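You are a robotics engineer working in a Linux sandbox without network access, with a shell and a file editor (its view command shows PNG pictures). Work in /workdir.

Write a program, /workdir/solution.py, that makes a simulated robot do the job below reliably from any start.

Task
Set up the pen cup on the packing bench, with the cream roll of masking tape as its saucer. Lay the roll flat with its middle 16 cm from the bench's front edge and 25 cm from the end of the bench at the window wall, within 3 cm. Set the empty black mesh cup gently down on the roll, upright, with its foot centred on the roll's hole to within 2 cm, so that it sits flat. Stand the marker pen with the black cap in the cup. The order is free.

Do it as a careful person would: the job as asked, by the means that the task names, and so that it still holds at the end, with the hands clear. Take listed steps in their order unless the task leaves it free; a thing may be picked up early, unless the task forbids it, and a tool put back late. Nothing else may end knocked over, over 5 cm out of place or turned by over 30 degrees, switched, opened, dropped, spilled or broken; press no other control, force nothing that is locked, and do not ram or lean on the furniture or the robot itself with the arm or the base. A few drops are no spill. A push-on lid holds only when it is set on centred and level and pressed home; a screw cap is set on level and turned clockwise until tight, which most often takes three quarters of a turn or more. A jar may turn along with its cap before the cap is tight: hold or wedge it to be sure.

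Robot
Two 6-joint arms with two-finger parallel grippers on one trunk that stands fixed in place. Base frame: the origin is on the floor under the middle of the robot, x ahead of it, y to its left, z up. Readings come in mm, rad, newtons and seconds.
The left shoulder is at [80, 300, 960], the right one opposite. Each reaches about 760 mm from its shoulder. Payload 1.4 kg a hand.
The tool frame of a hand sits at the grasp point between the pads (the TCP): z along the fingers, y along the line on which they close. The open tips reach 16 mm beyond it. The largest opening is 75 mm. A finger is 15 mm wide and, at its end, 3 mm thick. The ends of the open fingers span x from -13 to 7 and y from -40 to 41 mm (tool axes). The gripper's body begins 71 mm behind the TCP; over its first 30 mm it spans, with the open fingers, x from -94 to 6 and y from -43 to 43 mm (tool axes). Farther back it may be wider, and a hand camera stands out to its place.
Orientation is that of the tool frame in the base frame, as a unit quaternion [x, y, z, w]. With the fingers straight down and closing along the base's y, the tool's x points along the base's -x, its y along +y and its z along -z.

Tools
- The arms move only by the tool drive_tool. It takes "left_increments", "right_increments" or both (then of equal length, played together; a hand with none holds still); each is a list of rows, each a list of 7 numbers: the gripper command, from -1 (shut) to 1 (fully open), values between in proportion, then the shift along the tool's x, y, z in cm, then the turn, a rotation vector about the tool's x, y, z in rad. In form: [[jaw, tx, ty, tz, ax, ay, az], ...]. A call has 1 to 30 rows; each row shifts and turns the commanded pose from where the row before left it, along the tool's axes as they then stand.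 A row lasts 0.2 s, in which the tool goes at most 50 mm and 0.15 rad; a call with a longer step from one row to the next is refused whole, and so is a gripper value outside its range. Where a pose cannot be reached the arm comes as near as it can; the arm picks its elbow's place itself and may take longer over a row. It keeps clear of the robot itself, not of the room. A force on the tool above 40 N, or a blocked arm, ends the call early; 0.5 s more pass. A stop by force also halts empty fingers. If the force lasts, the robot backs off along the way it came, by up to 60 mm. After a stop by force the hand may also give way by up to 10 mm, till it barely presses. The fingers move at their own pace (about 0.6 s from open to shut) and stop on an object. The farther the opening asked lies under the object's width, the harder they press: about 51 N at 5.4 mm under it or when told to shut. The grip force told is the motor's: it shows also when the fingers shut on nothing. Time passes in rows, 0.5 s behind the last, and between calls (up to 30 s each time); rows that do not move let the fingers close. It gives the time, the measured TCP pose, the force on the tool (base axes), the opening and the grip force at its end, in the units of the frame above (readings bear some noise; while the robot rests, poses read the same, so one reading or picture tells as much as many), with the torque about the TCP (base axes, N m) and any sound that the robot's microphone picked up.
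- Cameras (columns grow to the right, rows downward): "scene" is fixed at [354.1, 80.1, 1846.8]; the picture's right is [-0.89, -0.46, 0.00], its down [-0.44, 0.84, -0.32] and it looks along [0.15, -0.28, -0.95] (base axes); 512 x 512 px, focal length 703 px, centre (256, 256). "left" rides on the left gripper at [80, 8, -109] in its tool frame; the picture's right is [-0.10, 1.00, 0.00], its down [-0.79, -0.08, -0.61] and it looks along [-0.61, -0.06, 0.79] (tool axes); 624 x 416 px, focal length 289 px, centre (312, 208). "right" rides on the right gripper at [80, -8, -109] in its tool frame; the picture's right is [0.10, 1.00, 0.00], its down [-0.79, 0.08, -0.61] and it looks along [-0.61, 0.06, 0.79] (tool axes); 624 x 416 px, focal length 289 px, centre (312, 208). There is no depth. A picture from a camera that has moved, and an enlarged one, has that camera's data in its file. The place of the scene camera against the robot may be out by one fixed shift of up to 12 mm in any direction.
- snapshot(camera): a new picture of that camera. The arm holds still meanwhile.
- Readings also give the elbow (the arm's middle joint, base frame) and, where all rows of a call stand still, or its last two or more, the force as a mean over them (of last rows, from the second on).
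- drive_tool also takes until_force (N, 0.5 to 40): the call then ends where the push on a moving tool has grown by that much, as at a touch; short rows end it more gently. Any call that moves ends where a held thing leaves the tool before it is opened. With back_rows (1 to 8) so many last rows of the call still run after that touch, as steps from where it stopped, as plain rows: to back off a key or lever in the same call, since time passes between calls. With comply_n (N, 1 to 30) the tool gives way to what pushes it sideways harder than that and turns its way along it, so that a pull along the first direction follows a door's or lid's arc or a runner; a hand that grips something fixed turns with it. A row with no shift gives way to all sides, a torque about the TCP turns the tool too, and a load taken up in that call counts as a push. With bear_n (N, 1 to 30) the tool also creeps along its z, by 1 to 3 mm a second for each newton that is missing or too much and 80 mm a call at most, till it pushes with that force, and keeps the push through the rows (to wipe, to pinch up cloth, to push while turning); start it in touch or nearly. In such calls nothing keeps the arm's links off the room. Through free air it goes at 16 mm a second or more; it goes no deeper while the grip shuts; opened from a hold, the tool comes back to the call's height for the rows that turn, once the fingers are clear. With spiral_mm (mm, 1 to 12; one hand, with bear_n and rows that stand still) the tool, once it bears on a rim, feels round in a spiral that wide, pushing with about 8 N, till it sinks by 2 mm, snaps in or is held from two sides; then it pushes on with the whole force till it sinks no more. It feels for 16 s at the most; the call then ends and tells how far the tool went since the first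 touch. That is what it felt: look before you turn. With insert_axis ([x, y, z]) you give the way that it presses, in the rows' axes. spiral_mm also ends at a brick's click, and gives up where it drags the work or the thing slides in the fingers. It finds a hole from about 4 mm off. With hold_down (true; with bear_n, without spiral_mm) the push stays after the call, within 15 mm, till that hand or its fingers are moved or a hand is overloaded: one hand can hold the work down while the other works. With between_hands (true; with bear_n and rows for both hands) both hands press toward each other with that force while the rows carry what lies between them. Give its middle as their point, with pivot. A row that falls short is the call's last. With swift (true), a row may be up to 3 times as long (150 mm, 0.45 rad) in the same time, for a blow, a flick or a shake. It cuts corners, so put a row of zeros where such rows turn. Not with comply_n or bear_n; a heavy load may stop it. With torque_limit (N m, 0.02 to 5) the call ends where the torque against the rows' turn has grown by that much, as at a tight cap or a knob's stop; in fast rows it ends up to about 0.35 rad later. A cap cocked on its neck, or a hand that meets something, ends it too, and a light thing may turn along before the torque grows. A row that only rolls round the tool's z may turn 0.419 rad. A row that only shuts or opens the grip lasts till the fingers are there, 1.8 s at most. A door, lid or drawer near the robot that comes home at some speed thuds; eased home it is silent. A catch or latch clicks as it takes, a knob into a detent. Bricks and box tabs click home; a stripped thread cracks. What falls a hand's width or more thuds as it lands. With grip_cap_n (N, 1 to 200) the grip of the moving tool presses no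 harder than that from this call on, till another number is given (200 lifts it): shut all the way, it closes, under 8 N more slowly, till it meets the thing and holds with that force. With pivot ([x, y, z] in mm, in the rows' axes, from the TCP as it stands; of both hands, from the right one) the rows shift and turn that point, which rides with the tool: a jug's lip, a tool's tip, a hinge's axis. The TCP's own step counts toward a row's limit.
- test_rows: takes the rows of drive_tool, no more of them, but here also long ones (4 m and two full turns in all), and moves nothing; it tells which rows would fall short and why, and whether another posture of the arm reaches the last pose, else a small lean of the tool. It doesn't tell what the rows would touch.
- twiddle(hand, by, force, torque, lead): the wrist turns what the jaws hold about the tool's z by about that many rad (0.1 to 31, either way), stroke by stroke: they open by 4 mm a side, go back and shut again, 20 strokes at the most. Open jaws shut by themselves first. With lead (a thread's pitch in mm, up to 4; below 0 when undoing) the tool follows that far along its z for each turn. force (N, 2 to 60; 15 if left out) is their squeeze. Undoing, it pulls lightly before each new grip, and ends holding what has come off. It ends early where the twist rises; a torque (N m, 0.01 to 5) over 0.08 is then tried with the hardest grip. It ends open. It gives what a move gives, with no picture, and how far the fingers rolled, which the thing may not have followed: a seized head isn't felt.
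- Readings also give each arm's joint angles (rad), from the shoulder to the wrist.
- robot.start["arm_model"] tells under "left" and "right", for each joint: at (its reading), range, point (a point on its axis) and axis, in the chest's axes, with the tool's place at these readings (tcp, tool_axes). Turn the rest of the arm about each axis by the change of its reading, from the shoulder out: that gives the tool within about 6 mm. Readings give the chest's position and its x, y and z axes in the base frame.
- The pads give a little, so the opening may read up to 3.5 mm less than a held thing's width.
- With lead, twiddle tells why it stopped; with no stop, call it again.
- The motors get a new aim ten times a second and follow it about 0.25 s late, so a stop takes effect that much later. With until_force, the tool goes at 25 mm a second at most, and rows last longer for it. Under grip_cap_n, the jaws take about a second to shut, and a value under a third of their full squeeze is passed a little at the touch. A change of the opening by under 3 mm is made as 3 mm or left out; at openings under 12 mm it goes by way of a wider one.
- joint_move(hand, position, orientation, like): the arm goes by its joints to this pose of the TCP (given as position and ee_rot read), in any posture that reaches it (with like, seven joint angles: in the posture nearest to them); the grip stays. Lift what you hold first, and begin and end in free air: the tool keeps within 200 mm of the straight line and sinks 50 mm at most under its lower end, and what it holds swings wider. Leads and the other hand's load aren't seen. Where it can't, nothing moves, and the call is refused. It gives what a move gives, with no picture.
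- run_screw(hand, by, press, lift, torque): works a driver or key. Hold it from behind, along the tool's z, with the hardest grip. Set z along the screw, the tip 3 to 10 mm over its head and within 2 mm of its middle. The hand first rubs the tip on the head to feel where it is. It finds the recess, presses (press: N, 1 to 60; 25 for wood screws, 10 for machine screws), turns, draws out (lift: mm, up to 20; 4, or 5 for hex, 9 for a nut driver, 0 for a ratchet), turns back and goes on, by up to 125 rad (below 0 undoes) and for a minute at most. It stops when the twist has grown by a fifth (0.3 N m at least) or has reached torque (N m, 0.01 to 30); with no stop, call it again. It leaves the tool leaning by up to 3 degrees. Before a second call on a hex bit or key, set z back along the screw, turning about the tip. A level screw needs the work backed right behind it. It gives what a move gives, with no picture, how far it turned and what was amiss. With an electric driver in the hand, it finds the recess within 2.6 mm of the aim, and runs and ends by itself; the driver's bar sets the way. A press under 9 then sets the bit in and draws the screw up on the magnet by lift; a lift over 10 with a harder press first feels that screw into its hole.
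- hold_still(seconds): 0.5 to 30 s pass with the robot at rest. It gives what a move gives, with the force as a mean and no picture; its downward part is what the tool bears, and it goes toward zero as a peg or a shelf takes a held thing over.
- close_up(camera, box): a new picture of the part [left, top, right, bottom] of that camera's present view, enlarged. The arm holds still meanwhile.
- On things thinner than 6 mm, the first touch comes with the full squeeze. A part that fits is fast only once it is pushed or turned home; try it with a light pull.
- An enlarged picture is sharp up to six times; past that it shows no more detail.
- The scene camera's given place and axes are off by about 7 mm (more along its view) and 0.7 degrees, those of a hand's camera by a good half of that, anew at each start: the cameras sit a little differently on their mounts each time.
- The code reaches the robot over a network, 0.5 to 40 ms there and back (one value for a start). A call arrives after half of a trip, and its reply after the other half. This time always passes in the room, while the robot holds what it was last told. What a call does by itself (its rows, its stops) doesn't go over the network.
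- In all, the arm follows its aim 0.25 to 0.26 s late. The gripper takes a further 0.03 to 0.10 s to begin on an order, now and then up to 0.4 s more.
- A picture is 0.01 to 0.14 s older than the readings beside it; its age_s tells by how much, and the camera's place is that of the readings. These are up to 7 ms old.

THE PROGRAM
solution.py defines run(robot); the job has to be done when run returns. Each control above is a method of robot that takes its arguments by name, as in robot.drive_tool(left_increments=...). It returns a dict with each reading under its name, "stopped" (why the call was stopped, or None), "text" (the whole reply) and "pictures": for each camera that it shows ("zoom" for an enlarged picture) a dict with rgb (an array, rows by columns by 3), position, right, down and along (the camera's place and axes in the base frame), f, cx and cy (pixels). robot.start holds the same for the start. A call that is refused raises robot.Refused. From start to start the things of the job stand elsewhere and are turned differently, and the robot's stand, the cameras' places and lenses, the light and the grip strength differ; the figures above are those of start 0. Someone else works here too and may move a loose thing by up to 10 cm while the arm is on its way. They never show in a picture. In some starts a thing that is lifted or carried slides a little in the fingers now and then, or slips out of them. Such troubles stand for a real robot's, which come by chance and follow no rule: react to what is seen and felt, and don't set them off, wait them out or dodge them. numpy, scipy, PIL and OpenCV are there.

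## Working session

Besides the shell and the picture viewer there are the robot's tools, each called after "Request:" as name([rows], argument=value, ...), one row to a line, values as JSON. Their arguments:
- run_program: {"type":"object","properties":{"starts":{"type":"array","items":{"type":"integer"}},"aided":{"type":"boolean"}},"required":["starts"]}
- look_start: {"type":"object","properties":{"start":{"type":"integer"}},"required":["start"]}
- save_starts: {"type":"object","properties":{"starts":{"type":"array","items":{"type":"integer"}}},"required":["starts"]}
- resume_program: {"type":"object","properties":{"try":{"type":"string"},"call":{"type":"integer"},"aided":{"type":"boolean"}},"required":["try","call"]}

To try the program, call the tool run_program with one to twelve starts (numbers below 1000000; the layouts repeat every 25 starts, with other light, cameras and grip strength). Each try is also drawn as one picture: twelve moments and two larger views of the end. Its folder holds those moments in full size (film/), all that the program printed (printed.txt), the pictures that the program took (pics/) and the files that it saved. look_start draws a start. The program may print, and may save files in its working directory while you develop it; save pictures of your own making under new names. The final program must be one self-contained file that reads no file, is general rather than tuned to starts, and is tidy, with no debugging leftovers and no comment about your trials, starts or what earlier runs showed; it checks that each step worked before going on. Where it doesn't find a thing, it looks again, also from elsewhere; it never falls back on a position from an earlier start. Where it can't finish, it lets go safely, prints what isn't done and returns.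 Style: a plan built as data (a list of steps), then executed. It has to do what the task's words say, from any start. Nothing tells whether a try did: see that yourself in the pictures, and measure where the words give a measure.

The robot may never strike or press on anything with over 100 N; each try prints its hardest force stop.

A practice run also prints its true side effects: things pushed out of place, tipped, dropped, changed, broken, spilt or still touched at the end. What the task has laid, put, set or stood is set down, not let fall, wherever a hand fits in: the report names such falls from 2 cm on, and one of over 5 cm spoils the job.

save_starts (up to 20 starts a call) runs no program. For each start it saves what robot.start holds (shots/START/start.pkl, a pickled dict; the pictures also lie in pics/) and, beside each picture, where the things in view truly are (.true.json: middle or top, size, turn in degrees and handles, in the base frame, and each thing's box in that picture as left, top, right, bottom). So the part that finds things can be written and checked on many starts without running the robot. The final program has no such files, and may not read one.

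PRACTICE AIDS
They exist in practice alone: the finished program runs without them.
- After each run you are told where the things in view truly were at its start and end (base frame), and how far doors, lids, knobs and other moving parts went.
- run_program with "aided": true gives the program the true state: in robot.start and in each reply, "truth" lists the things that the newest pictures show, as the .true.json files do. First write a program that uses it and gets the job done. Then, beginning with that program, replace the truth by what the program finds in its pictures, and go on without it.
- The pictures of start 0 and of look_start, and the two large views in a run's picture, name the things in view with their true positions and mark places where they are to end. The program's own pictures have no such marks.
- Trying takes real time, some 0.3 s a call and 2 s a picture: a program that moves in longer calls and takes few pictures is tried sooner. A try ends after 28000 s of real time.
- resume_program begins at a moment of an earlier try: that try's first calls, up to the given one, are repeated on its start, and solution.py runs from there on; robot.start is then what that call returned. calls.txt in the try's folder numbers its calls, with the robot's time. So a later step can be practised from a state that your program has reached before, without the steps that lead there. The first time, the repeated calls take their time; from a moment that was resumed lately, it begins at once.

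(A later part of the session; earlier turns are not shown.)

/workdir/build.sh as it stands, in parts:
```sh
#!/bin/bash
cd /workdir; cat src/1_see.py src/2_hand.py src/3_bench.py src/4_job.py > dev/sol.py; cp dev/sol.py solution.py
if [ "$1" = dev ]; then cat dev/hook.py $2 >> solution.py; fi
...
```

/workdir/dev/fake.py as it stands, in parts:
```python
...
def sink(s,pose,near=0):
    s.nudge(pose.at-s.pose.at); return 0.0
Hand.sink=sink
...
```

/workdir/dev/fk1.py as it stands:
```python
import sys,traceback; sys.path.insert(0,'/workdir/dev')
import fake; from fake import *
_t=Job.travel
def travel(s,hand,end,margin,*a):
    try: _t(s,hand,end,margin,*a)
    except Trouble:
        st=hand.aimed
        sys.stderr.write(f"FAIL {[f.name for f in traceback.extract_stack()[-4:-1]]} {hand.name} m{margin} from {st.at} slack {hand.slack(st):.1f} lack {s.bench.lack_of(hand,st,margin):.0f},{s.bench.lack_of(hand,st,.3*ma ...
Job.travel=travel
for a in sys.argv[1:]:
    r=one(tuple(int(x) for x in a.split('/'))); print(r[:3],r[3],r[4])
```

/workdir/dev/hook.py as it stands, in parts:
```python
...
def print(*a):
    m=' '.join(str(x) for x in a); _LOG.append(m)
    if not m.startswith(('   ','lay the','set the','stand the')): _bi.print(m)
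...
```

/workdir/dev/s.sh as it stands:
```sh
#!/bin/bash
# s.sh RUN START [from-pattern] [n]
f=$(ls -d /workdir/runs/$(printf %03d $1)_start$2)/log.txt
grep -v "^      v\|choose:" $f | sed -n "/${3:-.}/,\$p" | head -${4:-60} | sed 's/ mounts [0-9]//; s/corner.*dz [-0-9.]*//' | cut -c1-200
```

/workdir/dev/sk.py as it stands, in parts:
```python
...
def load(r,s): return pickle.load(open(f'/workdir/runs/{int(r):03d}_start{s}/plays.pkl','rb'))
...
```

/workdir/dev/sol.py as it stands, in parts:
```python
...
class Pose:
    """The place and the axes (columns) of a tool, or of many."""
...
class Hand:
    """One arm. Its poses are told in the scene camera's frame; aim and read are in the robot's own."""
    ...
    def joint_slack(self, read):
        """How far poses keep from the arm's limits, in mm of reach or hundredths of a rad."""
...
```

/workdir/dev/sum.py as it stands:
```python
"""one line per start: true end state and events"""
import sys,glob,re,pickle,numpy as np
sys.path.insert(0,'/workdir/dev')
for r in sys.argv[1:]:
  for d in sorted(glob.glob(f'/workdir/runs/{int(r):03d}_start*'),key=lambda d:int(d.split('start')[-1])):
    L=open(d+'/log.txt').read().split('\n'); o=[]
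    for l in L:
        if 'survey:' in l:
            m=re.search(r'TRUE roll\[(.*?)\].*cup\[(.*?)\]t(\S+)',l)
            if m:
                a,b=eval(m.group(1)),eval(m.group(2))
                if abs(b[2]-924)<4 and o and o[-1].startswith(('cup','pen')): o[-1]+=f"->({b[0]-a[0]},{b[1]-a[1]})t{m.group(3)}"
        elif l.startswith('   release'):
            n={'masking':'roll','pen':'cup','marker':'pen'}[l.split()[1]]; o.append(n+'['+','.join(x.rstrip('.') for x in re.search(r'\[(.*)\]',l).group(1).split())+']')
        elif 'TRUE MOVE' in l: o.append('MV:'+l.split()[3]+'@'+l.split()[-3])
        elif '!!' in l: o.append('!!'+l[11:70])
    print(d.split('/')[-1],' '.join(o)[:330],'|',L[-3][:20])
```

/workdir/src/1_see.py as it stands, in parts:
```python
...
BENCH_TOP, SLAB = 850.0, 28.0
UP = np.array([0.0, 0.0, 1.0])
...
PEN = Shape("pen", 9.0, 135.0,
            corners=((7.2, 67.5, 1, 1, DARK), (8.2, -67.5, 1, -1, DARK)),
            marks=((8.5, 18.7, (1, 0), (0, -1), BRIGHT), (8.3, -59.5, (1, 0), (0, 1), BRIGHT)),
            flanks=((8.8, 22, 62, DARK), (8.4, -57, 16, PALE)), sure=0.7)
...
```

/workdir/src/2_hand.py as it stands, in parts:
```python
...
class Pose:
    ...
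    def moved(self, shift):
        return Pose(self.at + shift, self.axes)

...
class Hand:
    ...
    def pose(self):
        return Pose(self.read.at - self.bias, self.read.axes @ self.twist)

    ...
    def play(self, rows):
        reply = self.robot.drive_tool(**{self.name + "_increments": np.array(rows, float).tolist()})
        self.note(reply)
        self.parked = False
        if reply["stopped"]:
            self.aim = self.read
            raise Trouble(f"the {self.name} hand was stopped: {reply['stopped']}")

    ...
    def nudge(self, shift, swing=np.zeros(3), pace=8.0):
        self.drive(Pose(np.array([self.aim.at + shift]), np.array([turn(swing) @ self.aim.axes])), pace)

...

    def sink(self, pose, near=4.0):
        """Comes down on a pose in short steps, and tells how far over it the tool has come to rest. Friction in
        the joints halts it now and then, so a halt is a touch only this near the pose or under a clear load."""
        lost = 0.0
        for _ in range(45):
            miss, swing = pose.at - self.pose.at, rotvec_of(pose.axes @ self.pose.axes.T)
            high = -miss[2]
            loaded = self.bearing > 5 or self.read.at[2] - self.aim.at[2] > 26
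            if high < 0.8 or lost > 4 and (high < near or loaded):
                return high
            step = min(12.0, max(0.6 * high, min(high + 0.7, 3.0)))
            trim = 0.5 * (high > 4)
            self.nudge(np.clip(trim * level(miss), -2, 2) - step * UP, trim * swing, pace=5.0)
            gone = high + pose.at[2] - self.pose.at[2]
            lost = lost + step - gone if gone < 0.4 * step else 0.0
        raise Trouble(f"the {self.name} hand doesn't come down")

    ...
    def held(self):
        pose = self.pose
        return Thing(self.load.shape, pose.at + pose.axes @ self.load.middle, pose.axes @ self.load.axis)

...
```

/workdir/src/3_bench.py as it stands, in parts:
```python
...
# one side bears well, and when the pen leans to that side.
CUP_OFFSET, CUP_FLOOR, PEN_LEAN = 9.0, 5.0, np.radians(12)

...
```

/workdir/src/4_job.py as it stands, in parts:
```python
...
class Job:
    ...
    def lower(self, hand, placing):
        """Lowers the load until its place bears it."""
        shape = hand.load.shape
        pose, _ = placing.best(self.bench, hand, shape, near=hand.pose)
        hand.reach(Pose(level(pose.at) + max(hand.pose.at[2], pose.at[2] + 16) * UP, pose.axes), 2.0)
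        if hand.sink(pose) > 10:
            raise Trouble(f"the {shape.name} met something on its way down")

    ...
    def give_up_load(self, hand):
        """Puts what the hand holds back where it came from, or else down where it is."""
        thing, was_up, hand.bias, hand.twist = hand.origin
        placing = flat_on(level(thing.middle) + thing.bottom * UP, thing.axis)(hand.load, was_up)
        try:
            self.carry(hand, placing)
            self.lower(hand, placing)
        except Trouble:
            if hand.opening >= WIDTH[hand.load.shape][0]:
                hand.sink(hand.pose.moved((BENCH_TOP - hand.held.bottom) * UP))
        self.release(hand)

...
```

Request:
run_program(starts=[21,16,0,1,3,4,5,9], aided=true)

```text
start 21: the program ran to its end; ended at 217 s after 189 calls; force stops 0; side effects: none; picture: runs/012_start21/film.png
truly, at the start (base frame, mm): masking tape middle [459.0, -133.0, 862.0], turned 1.0 degrees; pen pot middle [585.0, -218.0, 899.0], turned -59.0 degrees; marker pen middle [366.0, 63.0, 859.0], turned 91.0 degrees; pick-up card middle [430.0, 130.0, 850.0], turned -86.0 degrees; rubber stamp middle [590.0, 150.0, 889.0], turned -82.0 degrees; parcel scale middle [705.0, 400.0, 1060.0], turned -90.0 degrees; tape dispenser middle [750.0, -180.0, 886.0], turned 0.0 degrees; top drawer middle [511.0, 30.0, 641.0], slid to 0.0 (shut 0.0, open 328.0); ink pad middle [754.0, 130.0, 857.0], turned -90.0 degrees
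truly, at the end (base frame, mm): masking tape middle [456.0, -48.0, 862.0], turned 2.0 degrees; pen pot middle [464.0, -47.0, 924.0], turned -20.0 degrees; marker pen middle [472.0, -31.0, 944.0], turned -94.0 degrees; parcel scale tare button middle [506.0, 340.0, 914.0], slid to -0.0 (shut 0.0, open 2.0); pick-up card middle [430.0, 130.0, 850.0], turned -86.0 degrees; rubber stamp middle [590.0, 150.0, 889.0], turned -82.0 degrees; parcel scale middle [705.0, 400.0, 1060.0], turned -90.0 degrees
truly, parts that move: top drawer slides from 0 (shut) to 328 (open) mm: 0 at the start, 0 to 0 on the way, 0 at the end; parcel scale tare button slides from 0 (shut) to 2 (open) mm: -0 at the start, -0 to -0 on the way, -0 at the end; ink pad lid turns from 0 (shut) to 170 (open) degrees: 170 at the start, 170 to 170 on the way, 170 at the end; second drawer slides from 0 (shut) to 328 (open) mm: 0 at the start, 0 to 0 on the way, 0 at the end
all done
cpu 35.1 calls 189 pics 66

start 16: the program ran to its end; ended at 166 s after 142 calls; force stops 0; side effects: none; picture: runs/012_start16/film.png
truly, at the start (base frame, mm): masking tape middle [481.0, -273.0, 862.0], turned 7.0 degrees; pen pot middle [681.0, -138.0, 899.0], turned -11.0 degrees; marker pen middle [380.0, -95.0, 859.0], turned 106.0 degrees; pick-up card middle [480.0, 80.0, 850.0], turned -86.0 degrees; rubber stamp middle [640.0, 100.0, 889.0], turned -82.0 degrees; parcel scale middle [755.0, 350.0, 1060.0], turned -90.0 degrees; top drawer middle [561.0, -20.0, 641.0], slid to 0.0 (shut 0.0, open 328.0); tape dispenser middle [800.0, -230.0, 886.0], turned 0.0 degrees
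truly, at the end (base frame, mm): masking tape middle [504.0, -103.0, 862.0], turned 29.0 degrees; pen pot middle [519.0, -109.0, 924.0], turned -8.0 degrees; marker pen middle [540.0, -112.0, 947.0], turned 147.0 degrees; pick-up card middle [480.0, 80.0, 850.0], turned -86.0 degrees; rubber stamp middle [640.0, 100.0, 889.0], turned -82.0 degrees
truly, parts that move: top drawer slides from 0 (shut) to 328 (open) mm: 0 at the start, 0 to 0 on the way, 0 at the end; ink pad lid turns from 0 (shut) to 170 (open) degrees: 170 at the start, 170 to 170 on the way, 170 at the end; parcel scale tare button slides from 0 (shut) to 2 (open) mm: -0 at the start, -0 to -0 on the way, -0 at the end; second drawer slides from 0 (shut) to 328 (open) mm: 0 at the start, 0 to 0 on the way, 0 at the end
all done
cpu 31.5 calls 142 pics 55

start 0: the program ran to its end; ended at 153 s after 132 calls; force stops 0; side effects: none; picture: runs/012_start0/film.png
truly, at the start (base frame, mm): masking tape middle [522.0, -182.0, 862.0], turned -156.0 degrees; pen pot middle [665.0, -205.0, 899.0], turned 38.0 degrees; marker pen middle [406.0, -24.0, 859.0], turned -87.0 degrees; pick-up card middle [530.0, 130.0, 850.0], turned -86.0 degrees; rubber stamp middle [690.0, 150.0, 889.0], turned -82.0 degrees; top drawer middle [611.0, 30.0, 641.0], slid to 0.0 (shut 0.0, open 328.0); parcel scale middle [805.0, 400.0, 1060.0], turned -90.0 degrees
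truly, at the end (base frame, mm): masking tape middle [555.0, -48.0, 862.0], turned -142.0 degrees; pen pot middle [570.0, -51.0, 924.0], turned 52.0 degrees; marker pen middle [589.0, -53.0, 946.0], turned -178.0 degrees; pick-up card middle [530.0, 130.0, 850.0], turned -86.0 degrees; rubber stamp middle [690.0, 150.0, 889.0], turned -82.0 degrees
truly, parts that move: top drawer slides from 0 (shut) to 328 (open) mm: 0 at the start, 0 to 0 on the way, 0 at the end; parcel scale tare button slides from 0 (shut) to 2 (open) mm: -0 at the start, -0 to -0 on the way, -0 at the end; ink pad lid turns from 0 (shut) to 170 (open) degrees: 170 at the start, 170 to 170 on the way, 170 at the end; second drawer slides from 0 (shut) to 328 (open) mm: 0 at the start, 0 to 0 on the way, 0 at the end
all done
cpu 26.5 calls 132 pics 51

start 1: the program ran to its end; ended at 173 s after 150 calls; force stops 0; side effects: none; picture: runs/012_start1/film.png
truly, at the start (base frame, mm): masking tape middle [393.0, -219.0, 862.0], turned -79.0 degrees; pen pot middle [655.0, -268.0, 899.0], turned -34.0 degrees; marker pen middle [382.0, -38.0, 859.0], turned 95.0 degrees; parcel scale tare button middle [556.0, 290.0, 914.0], slid to -0.0 (shut 0.0, open 2.0); pick-up card middle [480.0, 80.0, 850.0], turned -86.0 degrees; rubber stamp middle [640.0, 100.0, 889.0], turned -82.0 degrees; parcel scale middle [755.0, 350.0, 1060.0], turned -90.0 degrees; top drawer middle [561.0, -20.0, 641.0], slid to 0.0 (shut 0.0, open 328.0)
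truly, at the end (base frame, mm): masking tape middle [504.0, -101.0, 862.0], turned -71.0 degrees; pen pot middle [518.0, -101.0, 924.0], turned -28.0 degrees; marker pen middle [539.0, -102.0, 947.0], turned 175.0 degrees; parcel scale tare button middle [556.0, 290.0, 914.0], slid to -0.0 (shut 0.0, open 2.0); pick-up card middle [480.0, 80.0, 850.0], turned -86.0 degrees; rubber stamp middle [640.0, 100.0, 889.0], turned -82.0 degrees
truly, parts that move: parcel scale tare button slides from 0 (shut) to 2 (open) mm: -0 at the start, -0 to -0 on the way, -0 at the end; top drawer slides from 0 (shut) to 328 (open) mm: 0 at the start, 0 to 0 on the way, 0 at the end; ink pad lid turns from 0 (shut) to 170 (open) degrees: 170 at the start, 170 to 170 on the way, 170 at the end; second drawer slides from 0 (shut) to 328 (open) mm: 0 at the start, 0 to 0 on the way, 0 at the end
the cup has been moved by 95 mm
all done
cpu 35.2 calls 150 pics 58

start 3: the program ran to its end; ended at 191 s after 159 calls; force stops 0; side effects: none; picture: runs/012_start3/film.png
truly, at the start (base frame, mm): masking tape middle [517.0, -199.0, 862.0], turned -42.0 degrees; pen pot middle [705.0, -50.0, 899.0], turned -156.0 degrees; marker pen middle [434.0, 21.0, 859.0], turned 104.0 degrees; pick-up card middle [530.0, 130.0, 850.0], turned -86.0 degrees; rubber stamp middle [690.0, 150.0, 889.0], turned -82.0 degrees; top drawer middle [611.0, 30.0, 641.0], slid to 0.0 (shut 0.0, open 328.0); parcel scale middle [805.0, 400.0, 1060.0], turned -90.0 degrees
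truly, at the end (base frame, mm): masking tape middle [551.0, -50.0, 862.0], turned -32.0 degrees; pen pot middle [562.0, -50.0, 924.0], turned -154.0 degrees; marker pen middle [583.0, -52.0, 946.0], turned -168.0 degrees; pick-up card middle [530.0, 130.0, 850.0], turned -86.0 degrees; rubber stamp middle [690.0, 150.0, 889.0], turned -82.0 degrees
truly, parts that move: top drawer slides from 0 (shut) to 328 (open) mm: 0 at the start, 0 to 0 on the way, 0 at the end; parcel scale tare button slides from 0 (shut) to 2 (open) mm: -0 at the start, -0 to -0 on the way, -0 at the end; second drawer slides from 0 (shut) to 328 (open) mm: 0 at the start, 0 to 0 on the way, 0 at the end; ink pad lid turns from 0 (shut) to 170 (open) degrees: 170 at the start, 170 to 170 on the way, 170 at the end
the right hand was stopped: stopped in row 8 (right hand): the held thing left the tool; the commanded pose is now the measured one
the right hand was stopped: stopped in row 7 (right hand): the held thing left the tool; the commanded pose is now the measured one
all done
cpu 38.2 calls 159 pics 63

start 4: the program ran to its end; ended at 166 s after 147 calls; force stops 0; side effects: none; picture: runs/012_start4/film.png
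truly, at the start (base frame, mm): masking tape middle [490.0, -133.0, 862.0], turned 3.0 degrees; pen pot middle [679.0, -91.0, 899.0], turned -10.0 degrees; marker pen middle [360.0, -28.0, 859.0], turned -88.0 degrees; pick-up card middle [430.0, 130.0, 850.0], turned -86.0 degrees; rubber stamp middle [590.0, 150.0, 889.0], turned -82.0 degrees; parcel scale middle [705.0, 400.0, 1060.0], turned -90.0 degrees; tape dispenser middle [750.0, -180.0, 886.0], turned 0.0 degrees; top drawer middle [511.0, 30.0, 641.0], slid to 0.0 (shut 0.0, open 328.0); ink pad middle [754.0, 130.0, 857.0], turned -90.0 degrees
truly, at the end (base frame, mm): masking tape middle [455.0, -49.0, 862.0], turned 8.0 degrees; pen pot middle [470.0, -48.0, 924.0], turned -2.0 degrees; marker pen middle [491.0, -48.0, 947.0], turned 178.0 degrees; parcel scale tare button middle [506.0, 340.0, 914.0], slid to -0.0 (shut 0.0, open 2.0); pick-up card middle [430.0, 130.0, 850.0], turned -86.0 degrees; rubber stamp middle [590.0, 150.0, 889.0], turned -82.0 degrees; parcel scale middle [705.0, 400.0, 1060.0], turned -90.0 degrees
truly, parts that move: top drawer slides from 0 (shut) to 328 (open) mm: 0 at the start, 0 to 0 on the way, 0 at the end; parcel scale tare button slides from 0 (shut) to 2 (open) mm: -0 at the start, -0 to -0 on the way, -0 at the end; ink pad lid turns from 0 (shut) to 170 (open) degrees: 170 at the start, 170 to 170 on the way, 170 at the end; second drawer slides from 0 (shut) to 328 (open) mm: 0 at the start, 0 to 0 on the way, 0 at the end
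all done
cpu 22.7 calls 147 pics 50

start 5: the program ran to its end; ended at 171 s after 141 calls; force stops 0; side effects: none; picture: runs/012_start5/film.png
truly, at the start (base frame, mm): masking tape middle [529.0, -244.0, 862.0], turned -68.0 degrees; pen pot middle [710.0, -66.0, 899.0], turned -152.0 degrees; marker pen middle [420.0, 47.0, 859.0], turned -114.0 degrees; pick-up card middle [530.0, 130.0, 850.0], turned -86.0 degrees; rubber stamp middle [690.0, 150.0, 889.0], turned -82.0 degrees; top drawer middle [611.0, 30.0, 641.0], slid to 0.0 (shut 0.0, open 328.0); parcel scale middle [805.0, 400.0, 1060.0], turned -90.0 degrees
truly, at the end (base frame, mm): masking tape middle [555.0, -46.0, 862.0], turned -43.0 degrees; pen pot middle [566.0, -41.0, 924.0], turned -176.0 degrees; marker pen middle [584.0, -30.0, 945.0], turned -133.0 degrees; pick-up card middle [530.0, 130.0, 850.0], turned -86.0 degrees; rubber stamp middle [690.0, 150.0, 889.0], turned -82.0 degrees
truly, parts that move: top drawer slides from 0 (shut) to 328 (open) mm: 0 at the start, 0 to 0 on the way, 0 at the end; ink pad lid turns from 0 (shut) to 170 (open) degrees: 170 at the start, 170 to 170 on the way, 170 at the end; parcel scale tare button slides from 0 (shut) to 2 (open) mm: -0 at the start, -0 to -0 on the way, -0 at the end; second drawer slides from 0 (shut) to 328 (open) mm: 0 at the start, 0 to 0 on the way, 0 at the end
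all done
cpu 28.5 calls 141 pics 52

start 9: the program ran to its end; ended at 174 s after 148 calls; force stops 0; side effects: none; picture: runs/012_start9/film.png
truly, at the start (base frame, mm): masking tape middle [479.0, -229.0, 862.0], turned -107.0 degrees; pen pot middle [713.0, -48.0, 899.0], turned -137.0 degrees; marker pen middle [413.0, -43.0, 859.0], turned 97.0 degrees; parcel scale tare button middle [606.0, 340.0, 914.0], slid to -0.0 (shut 0.0, open 2.0); pick-up card middle [530.0, 130.0, 850.0], turned -86.0 degrees; rubber stamp middle [690.0, 150.0, 889.0], turned -82.0 degrees; top drawer middle [611.0, 30.0, 641.0], slid to 0.0 (shut 0.0, open 328.0); parcel scale middle [805.0, 400.0, 1060.0], turned -90.0 degrees
truly, at the end (base frame, mm): masking tape middle [556.0, -52.0, 862.0], turned -92.0 degrees; pen pot middle [565.0, -49.0, 924.0], turned -141.0 degrees; marker pen middle [582.0, -45.0, 945.0], turned -175.0 degrees; pick-up card middle [530.0, 130.0, 850.0], turned -86.0 degrees; parcel scale tare button middle [606.0, 340.0, 914.0], slid to -0.0 (shut 0.0, open 2.0); rubber stamp middle [690.0, 150.0, 889.0], turned -82.0 degrees
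truly, parts that move: parcel scale tare button slides from 0 (shut) to 2 (open) mm: -0 at the start, -0 to -0 on the way, -0 at the end; top drawer slides from 0 (shut) to 328 (open) mm: 0 at the start, 0 to 0 on the way, 0 at the end; ink pad lid turns from 0 (shut) to 170 (open) degrees: 170 at the start, 170 to 170 on the way, 170 at the end; second drawer slides from 0 (shut) to 328 (open) mm: 0 at the start, 0 to 0 on the way, 0 at the end
the cup has been moved by 62 mm
the cup has been moved by 8 mm
all done
cpu 25.4 calls 148 pics 55
```

```bash
cd /workdir && python3 dev/sum.py 12; dev/s.sh 12 3 . 200 | grep -B8 -A6 '!!' | cut -c1-220; grep -h "TRUE MOVE" runs/012*/log.txt | cut -c1-130; grep -h -B1 "match: .* cup" runs/012*/log.txt | grep -A1 "search cup" | awk 'NR%1==0' | grep -v "^--" | tail -0
```

```text
012_start0 roll[0,0,-1] cup[1,-1,0]->(15,-3)t0 pen[4,1,-1]->(15,-3)t0 | all done
012_start1 roll[0,0,-1] MV:pen@49 cup[1,0,0]->(14,0)t0 pen[2,0,0]->(14,0)t0 | all done
012_start3 !!29 stopped in row 8 (right hand): the held thing left the t !!57 stopped in row 7 (right hand): the held thing left the t cup[0,1,-4]->(11,0)t0 pen[2,1,-1]->(11,0)t0 | all done
012_start4 roll[0,0,-1] cup[0,-1,-1]->(13,0)t0 pen[3,-2,0]->(15,1)t0 | all done
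012_start5 roll[-1,0,-1] cup[1,0,0]->(11,5)t0 pen[3,7,-1]->(11,5)t0 | all done
012_start9 roll[0,0,-1] MV:pen@54 cup[1,0,-2]->(9,3)t0 pen[5,-2,-1]->(9,3)t0 | all done
012_start16 roll[0,0,-1] cup[0,-1,-3]->(13,-7)t0 !!129 None ["right hand out of reach, approached as far as th pen[1,0,0]->(15,-6)t0 | all done
012_start21 roll[0,0,-1] cup[0,0,-1]->(16,-5)t0 cup[0,0,0]->(9,1)t0 MV:marker@177 pen[-13,23,-2]->(8,1)t0 | all done
   [14 t12] match: right roll d[-1.1 10.9  2.9] 1.4deg bias [-2.7 10.   1.5] twist [ 0.2  1.3 -0.1]
   [16 t15] match: right roll d[-2.   3.6  0.7] 0.1deg bias [-4.7 13.6  2.1] twist [ 0.2  1.4 -0.1]
   [20 t20] sink: miss [-0.5 -0.2 -1.6] [ 0.2 -0.1  0.1] lag [ 0.8 -0.3  5.4] F 1.1
   [21 t20] match: right roll d[-0.7 -0.2 -0.3] 0.2deg bias [-5.4 13.5  1.8] twist [ 0.1  1.3 -0.1]
   [23 t22] sink: miss [-0.4  0.4  0.5] [ 0.1  0.1 -0.2] lag [0.6 0.1 5.4] F 0.7
   [24 t23] set_jaw: 0 -> 18.4
   [27 t26] check_load: [  1.3 -46.5  12. ] [-0.498, 0.008, -0.867] tilt 0.1 err [ 0.2 -0.6  0.8] open 18.4 TRUE roll[514, -199, 887]t0 cup[705, -50, 899]t0 pen[434, 21, 859]t0
   [28 t26] recheck: saw pen cup
   !! call 29 stopped in row 8 (right hand): the held thing left the tool; the commanded pose is now the measured one ['stopped in row 8 (right hand): the held thing left the tool; the commanded pose 
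the right hand was stopped: stopped in row 8 (right hand): the held thing left the tool; the commanded pose is now the measured one
   [37 t37] survey:  cup [312.1 248.4] z899 t0 roll [140.5 171.9] z862 t0 pen [ 41.4 317.9] z859 t90 stands False TRUE roll[532, -126, 862]t0 cup[705, -50, 899]t0 pen[434, 21, 859]t0
lay the roll at its place
   [41 t43] recheck: saw pen roll cup
   [41 t43] match: right roll d[ 1.3 -1.7  0.9] 0.6deg bias [-4.3 11.   2.7] twist [ 0.5  1.6 -0.3]
   [43 t46] match: right roll d[-0.1  1.5  0.1] 0.1deg bias [-4.5 12.6  2.7] twist [ 0.5  1.7 -0.3]
   [48 t51] sink: miss [1.2 0.2 0.2] [ 0.1 -0.2  0.1] lag [0.7 1.7 7.6] F 2.4
   [49 t51] match: right roll d[-0.4  0.6 -0.3] 0.1deg bias [-4.8 13.2  2.4] twist [ 0.4  1.5 -0.3]
   [51 t53] sink: miss [ 0.8 -0.9  0.1] [ 0.2 -0.2  0.2] lag [0.7 1.  6.5] F 2.3
   [52 t54] set_jaw: 0 -> 18.4
   [55 t58] check_load: [ -1.1 -46.5   8.5] [-0.499, 0.018, -0.866] tilt 0.7 err [0.5 0.4 1.5] open 18.4 TRUE roll[530, -128, 889]t1 cup[705, -50, 899]t0 pen[434, 21, 859]t0
   [56 t58] recheck: saw pen cup
   !! call 57 stopped in row 7 (right hand): the held thing left the tool; the commanded pose is now the measured one ['stopped in row 7 (right hand): the held thing left the tool; the commanded pose 
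the right hand was stopped: stopped in row 7 (right hand): the held thing left the tool; the commanded pose is now the measured one
   [64 t67] survey:  cup [312.  248.4] z899 t0 roll [159.3 248. ] z862 t0 pen [ 41.4 317.9] z859 t90 stands False TRUE roll[551, -50, 862]t0 cup[705, -50, 899]t0 pen[434, 21, 859]t0
set the cup on the roll
   [68 t75] recheck: saw pen roll cup
   [68 t75] match: right cup d[ 4.2 -1.6  1. ] 0.9deg bias [ 0.  10.3  3.9] twist [ 1.   1.6 -1. ]
   [71 t79] match: right cup d[1.1 4.6 4.7] 1.5deg bias [ 0.5 13.   7.6] twist [ 1.7  2.3 -2.1]
   ** TRUE MOVE pen pot [655.0, -268.0, 899.0] yaw -34.0 -> [656.0, -174.0, 899.0] yaw -37.0 call 49 tag None
   ** TRUE MOVE marker pen [486.0, -45.0, 946.0] yaw -144.0 -> [472.0, -31.0, 944.0] yaw -94.0 call 177 tag release
   ** TRUE MOVE pen pot [713.0, -48.0, 899.0] yaw -137.0 -> [663.0, -3.0, 899.0] yaw -135.0 call 54 tag None
```

View /workdir/runs/012_start3/film.png

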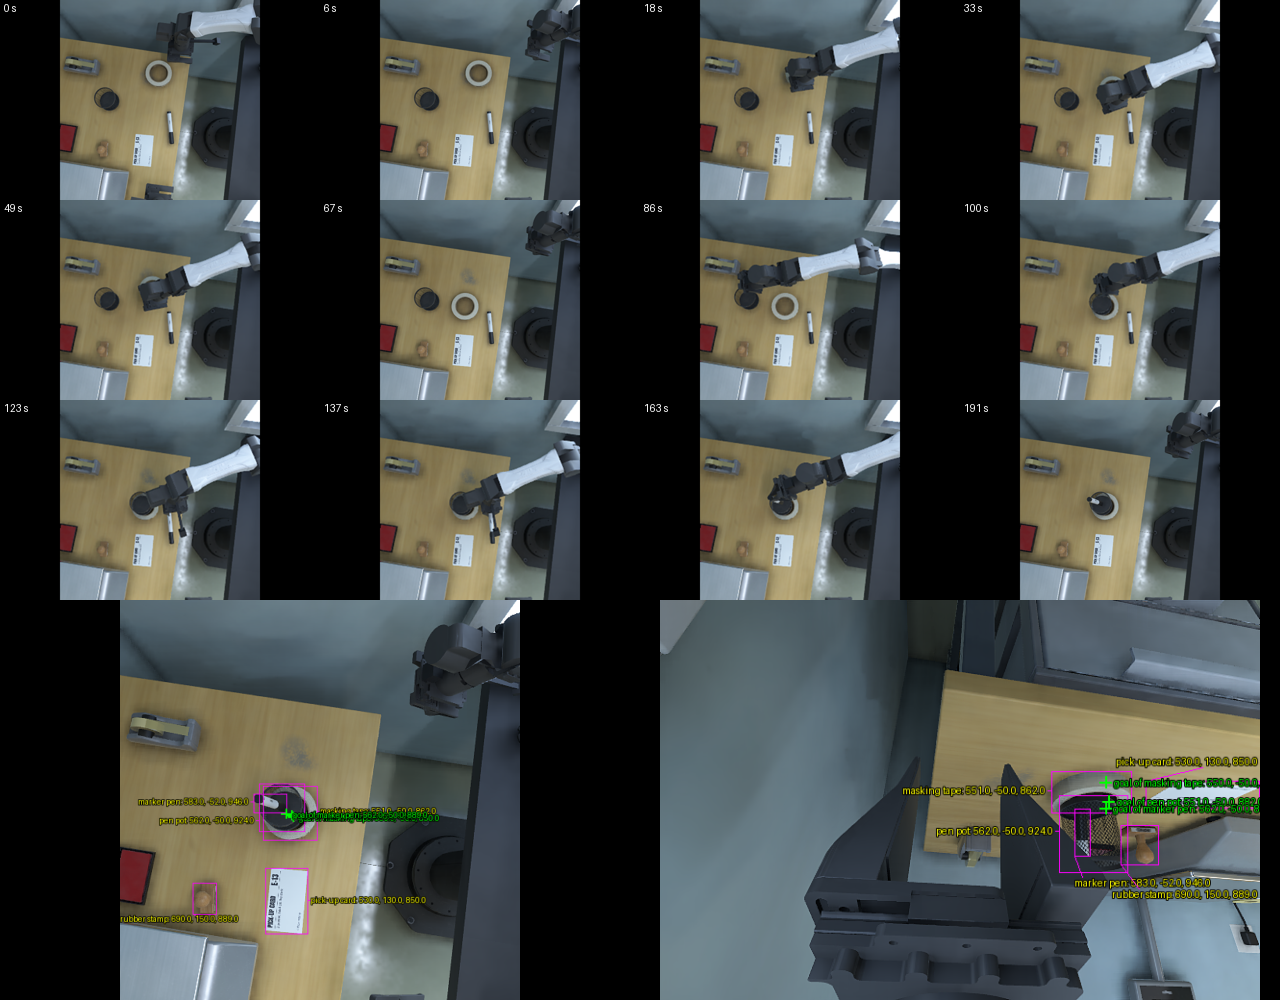

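```bash
cd /workdir && cat > dev/pl.py <<'EOF'
"""pl.py RUN START from to : plays"""
import sys,glob,pickle,numpy as np
sys.path.insert(0,'/workdir/dev'); import sol
np.set_printoptions(precision=1,suppress=True,linewidth=220)
d=glob.glob(f'/workdir/runs/{int(sys.argv[1]):03d}_start{sys.argv[2]}')[0]
P=pickle.load(open(d+'/plays.pkl','rb'))
for p in P:
    if int(sys.argv[3])<=p['n']<=int(sys.argv[4]):
        h=sol.Hand.__new__(sol.Hand); h.base=np.array([60,300 if p['hand']=='left' else -300,960.])
        print(p['n'],p['hand'][0],p['rows'],'read',p['read'],'lag',p['read']-p['aim'],'z',p['readR'][:,2].round(2).tolist(),'sl %.0f'%h.joint_slack(sol.Pose(p['aim'],p['aimR'])),'q',np.round(p['q'],2).tolist(),'op',p['open'],'Fz',p['force'][2],p['truth'].get('pen'))
EOF
python3 dev/pl.py 12 21 170 181; grep -n "call 129" -B6 -A4 runs/012_start16/log.txt | cut -c1-330; python3 dev/pl.py 12 16 124 134
```

```text
170 l 1 read [ 476.5  -51.1 1014.5] lag [ 1.2 -2.5 17. ] z [0.79, -0.6, -0.12] sl 87 q [0.7, 0.28, 0.0, 2.06, -0.65, 1.62, 0.21] op 15.7 Fz 4.3 ([485.0, -54.0, 946.0], 82)
171 l 1 read [ 476.2  -51.5 1014.2] lag [ 1.3 -3.5 20. ] z [0.79, -0.6, -0.11] sl 87 q [0.7, 0.28, 0.0, 2.06, -0.66, 1.62, 0.21] op 15.7 Fz 3.7 ([485.0, -54.0, 946.0], 82)
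172 l 1 read [ 476.9  -50.6 1014.4] lag [ 2.3 -3.5 23.3] z [0.79, -0.6, -0.12] sl 87 q [0.7, 0.28, 0.0, 2.06, -0.66, 1.62, 0.21] op 15.7 Fz 1.6 ([485.0, -54.0, 946.0], 82)
173 l 1 read [ 476.9  -50.7 1014.1] lag [ 2.9 -3.9 26.3] z [0.79, -0.6, -0.11] sl 87 q [0.7, 0.28, 0.0, 2.06, -0.66, 1.62, 0.21] op 15.7 Fz 2.8 ([485.0, -54.0, 946.0], 82)
174 l 2 read [ 474.5  -49.  1004.8] lag [ 0.5 -2.2 17. ] z [0.79, -0.6, -0.15] sl 87 q [0.7, 0.28, 0.0, 2.07, -0.63, 1.62, 0.21] op 45.6 Fz 2.4 ([486.0, -45.0, 945.0], 87)
175 l 8 read [ 464.4  -40.5 1011.9] lag [ 0.2 -0.6 -7.9] z [0.78, -0.59, -0.21] sl 88 q [0.7, 0.22, 0.0, 2.06, -0.5, 1.62, 0.21] op 45.6 Fz -2.1 ([484.0, -42.0, 945.0], 87)
176 l 7 read [ 463.5  -39.8 1031.3] lag [ -1.    1.6 -13.4] z [0.79, -0.59, -0.17] sl 90 q [0.7, 0.18, 0.0, 2.06, -0.5, 1.62, 0.21] op 45.6 Fz -1.9 ([486.0, -44.0, 946.0], 85)
177 l 2 read [ 465.1  -40.7 1037.6] lag [ -0.6   3.  -12.6] z [0.79, -0.59, -0.15] sl 90 q [0.7, 0.18, 0.0, 2.05, -0.52, 1.62, 0.21] op 45.6 Fz -1.1 ([486.0, -45.0, 946.0], 84)
178 l 9 read [ 417.9  -11.4 1058.7] lag [ 1.4 -2.  -1.5] z [0.79, -0.6, -0.12] sl 69 q [0.72, -0.05, 0.0, 2.24, -0.5, 1.64, 0.21] op 45.6 Fz 0.7 ([472.0, -31.0, 944.0], 101)
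179 l 2 read [ 414.9   -6.6 1047.7] lag [ 0.3 -2.3 -1.4] z [0.79, -0.59, -0.15] sl 67 q [0.72, -0.06, 0.0, 2.26, -0.48, 1.65, 0.21] op 45.6 Fz -0.6 ([472.0, -31.0, 944.0], 101)
180 l 12 read [ 310.   288.1 1001.8] lag [ 0.  -1.8 -3.3] z [0.48, -0.0, -0.88] sl 38 q [0.05, -0.37, 0.0, 2.07, 0.94, 1.59, 0.05] op 45.6 Fz -1.5 ([472.0, -31.0, 944.0], 101)
127-      v44 search cup [ 527.6 -105.6  948.4] [-0.02, 0.0, 1.0] q0.79 s0.62
128-   [106 t115] match: right cup d[-2.3 -0.  24.4] 1.0deg bias [-16.5   3.4  19. ] twist [-1.7  5.9 -0.3] mounts 5
129-      v45 search pen [ 453.4 -148.7 1072.4] [-0.18, 0.08, -0.98] q0.43 s0.49
130-      v45 search pen [ 451.9 -149.5 1072.5] [-0.21, 0.08, -0.98] q0.41 s0.47
131-   [109 t120] check_load: [49.1 -0.1 17.9] [0.991, -0.0, 0.132] tilt 168.2 err [-4.1 -2.8  5.9] open 15.4 TRUE roll[504, -103, 862]t0 cup[517, -110, 924]t0 pen[444, -150, 1066]t82
132-   [128 t144] sink: miss [1.8 0.7 5.5] [ 0.5 -1.3 -0. ] lag [ 4.6  1.9 26.4] F 3.2
133:   !! call 129 None ["right hand out of reach, approached as far as the arm can: row 1 (row 1: the arm can't take that pose from this posture; short by 0.0 mm and 0.07 rad)"]
134-   release marker pen fell [1. 0. 0.]
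135-      v46 search cup [ 532.1 -103.9  925.1] [-0.0, -0.0, 1.0] q0.76 s1.00
136-      v47 search cup [ 532.5 -105.5  922.9] [-0.01, 0.01, 1.0] q0.69 s1.00
137-      v47 search cup [ 532.2 -104.4  925.1] [-0.0, 0.0, 1.0] q0.65 s1.00
124 r 1 read [ 526.1 -116.  1022.9] lag [ 1.2  0.9 12.9] z [0.94, 0.3, -0.16] sl 74 q [0.39, 0.11, 0.0, 2.19, -0.57, 1.64, 0.16] op 15.4 Fz 3.5 ([537.0, -113.0, 947.0], 83)
125 r 1 read [ 526.  -116.1 1022.7] lag [ 1.7  1.2 16.5] z [0.94, 0.3, -0.16] sl 73 q [0.39, 0.11, 0.0, 2.19, -0.57, 1.64, 0.16] op 15.4 Fz 3.5 ([537.0, -113.0, 947.0], 83)
126 r 1 read [ 526.6 -116.6 1022.4] lag [ 2.9  1.  19.9] z [0.94, 0.3, -0.16] sl 73 q [0.38, 0.11, 0.0, 2.2, -0.58, 1.64, 0.16] op 15.4 Fz 4.2 ([538.0, -113.0, 947.0], 83)
127 r 1 read [ 526.4 -116.3 1022.2] lag [ 3.6  1.4 23.1] z [0.94, 0.3, -0.16] sl 73 q [0.39, 0.11, 0.0, 2.2, -0.58, 1.64, 0.16] op 15.4 Fz 2.9 ([538.0, -113.0, 947.0], 83)
128 r 1 read [ 526.7 -116.  1022.1] lag [ 4.6  1.9 26.4] z [0.94, 0.3, -0.16] sl 73 q [0.39, 0.11, 0.0, 2.2, -0.58, 1.64, 0.16] op 15.4 Fz 3.2 ([539.0, -112.0, 947.0], 83)
129 r 2 read [ 527.4 -115.7 1025.4] lag [ 5.3  2.2 29.7] z [0.94, 0.3, -0.14] sl 73 q [0.39, 0.11, 0.0, 2.19, -0.59, 1.64, 0.16] op 45.5 Fz 1.4 ([540.0, -112.0, 947.0], 84)
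130 r 8 read [ 509.9 -122.3 1021.4] lag [-0.8 -0.6 -6.3] z [0.94, 0.3, -0.17] sl 76 q [0.39, 0.04, 0.0, 2.26, -0.57, 1.65, 0.16] op 45.5 Fz -2.3 ([540.0, -112.0, 947.0], 84)
131 r 9 read [ 512.5 -121.  1056.7] lag [-4.3 -2.1 -7. ] z [0.94, 0.31, -0.15] sl 76 q [0.39, -0.0, 0.0, 2.17, -0.45, 1.65, 0.16] op 45.5 Fz -3.0 ([540.0, -112.0, 947.0], 84)
132 r 9 read [ 456.9 -137.9 1069.6] lag [-3.  -0.1 -4.1] z [0.94, 0.31, -0.13] sl 51 q [0.41, -0.25, 0.0, 2.35, -0.4, 1.66, 0.16] op 45.5 Fz 0.4 ([540.0, -112.0, 947.0], 84)
133 r 11 read [ 309.8 -287.6  983.6] lag [ -0.2   2.5 -21.2] z [0.54, 0.03, -0.84] sl 38 q [0.04, -0.45, 0.0, 2.22, 0.8, 1.56, 0.04] op 45.5 Fz -1.1 ([540.0, -112.0, 947.0], 84)
```

```bash
cd /workdir && cat > dev/ed.py <<'EOF'
def sub(f,a,b,n=1):
    s=open(f).read(); assert s.count(a)==n,(f,a,s.count(a)); open(f,'w').write(s.replace(a,b))
S,H,B,J='src/1_see.py','src/2_hand.py','src/3_bench.py','src/4_job.py'
EOF
python3 - <<'EOF'
import sys; sys.path.insert(0,'dev')
from ed import *
sub(H,'''        the joints halts it now and then, so a halt is a touch only this near the pose or under a clear load."""''',
'''        the joints halts it now and then, so a halt is a touch only this near the pose or under a clear load.
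        After a touch it eases off, so that nothing springs when the fingers open."""''')
sub(H,'''            if high < 0.8 or lost > 4 and (high < near or loaded):
                return high
''','''            touches = lost > 4 and (high < near or loaded)
            if touches:
                self.nudge((lost - 2) * UP)
            if touches or high < 0.8:
                return high
''')
sub(H,"trim = 0.5 * (high > 4)","trim = 0.5 * (high > max(near, 4) and not lost)")
sub(H,'''        if reply["stopped"]:
            self.aim = self.read
''','''        if reply["stopped"] or "out of reach" in reply["text"]:
            self.aim = self.read
        if reply["stopped"]:
''')
sub(J,'''        if hand.sink(pose) > 10:
''','''        if hand.sink(pose.moved(-5 * UP), 14.0 if shape is PEN else 9.0) > 17:
''')
sub(H,"def sink(self, pose, near=4.0):","def sink(self, pose, near):")
sub(J,"hand.sink(hand.pose.moved((BENCH_TOP - hand.held.bottom) * UP))","hand.sink(hand.pose.moved((BENCH_TOP - hand.held.bottom) * UP), 4.0)")
sub(B,"CUP_OFFSET, CUP_FLOOR, PEN_LEAN = 9.0,","CUP_OFFSET, CUP_FLOOR, PEN_LEAN = 7.0,")
sub('dev/fake.py',"s.nudge(pose.at-s.pose.at); return 0.0","s.nudge(pose.at-s.pose.at+5*UP*(near>5)); return 0.0")
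EOF
./build.sh dev
```

```text
1556 solution.py
```

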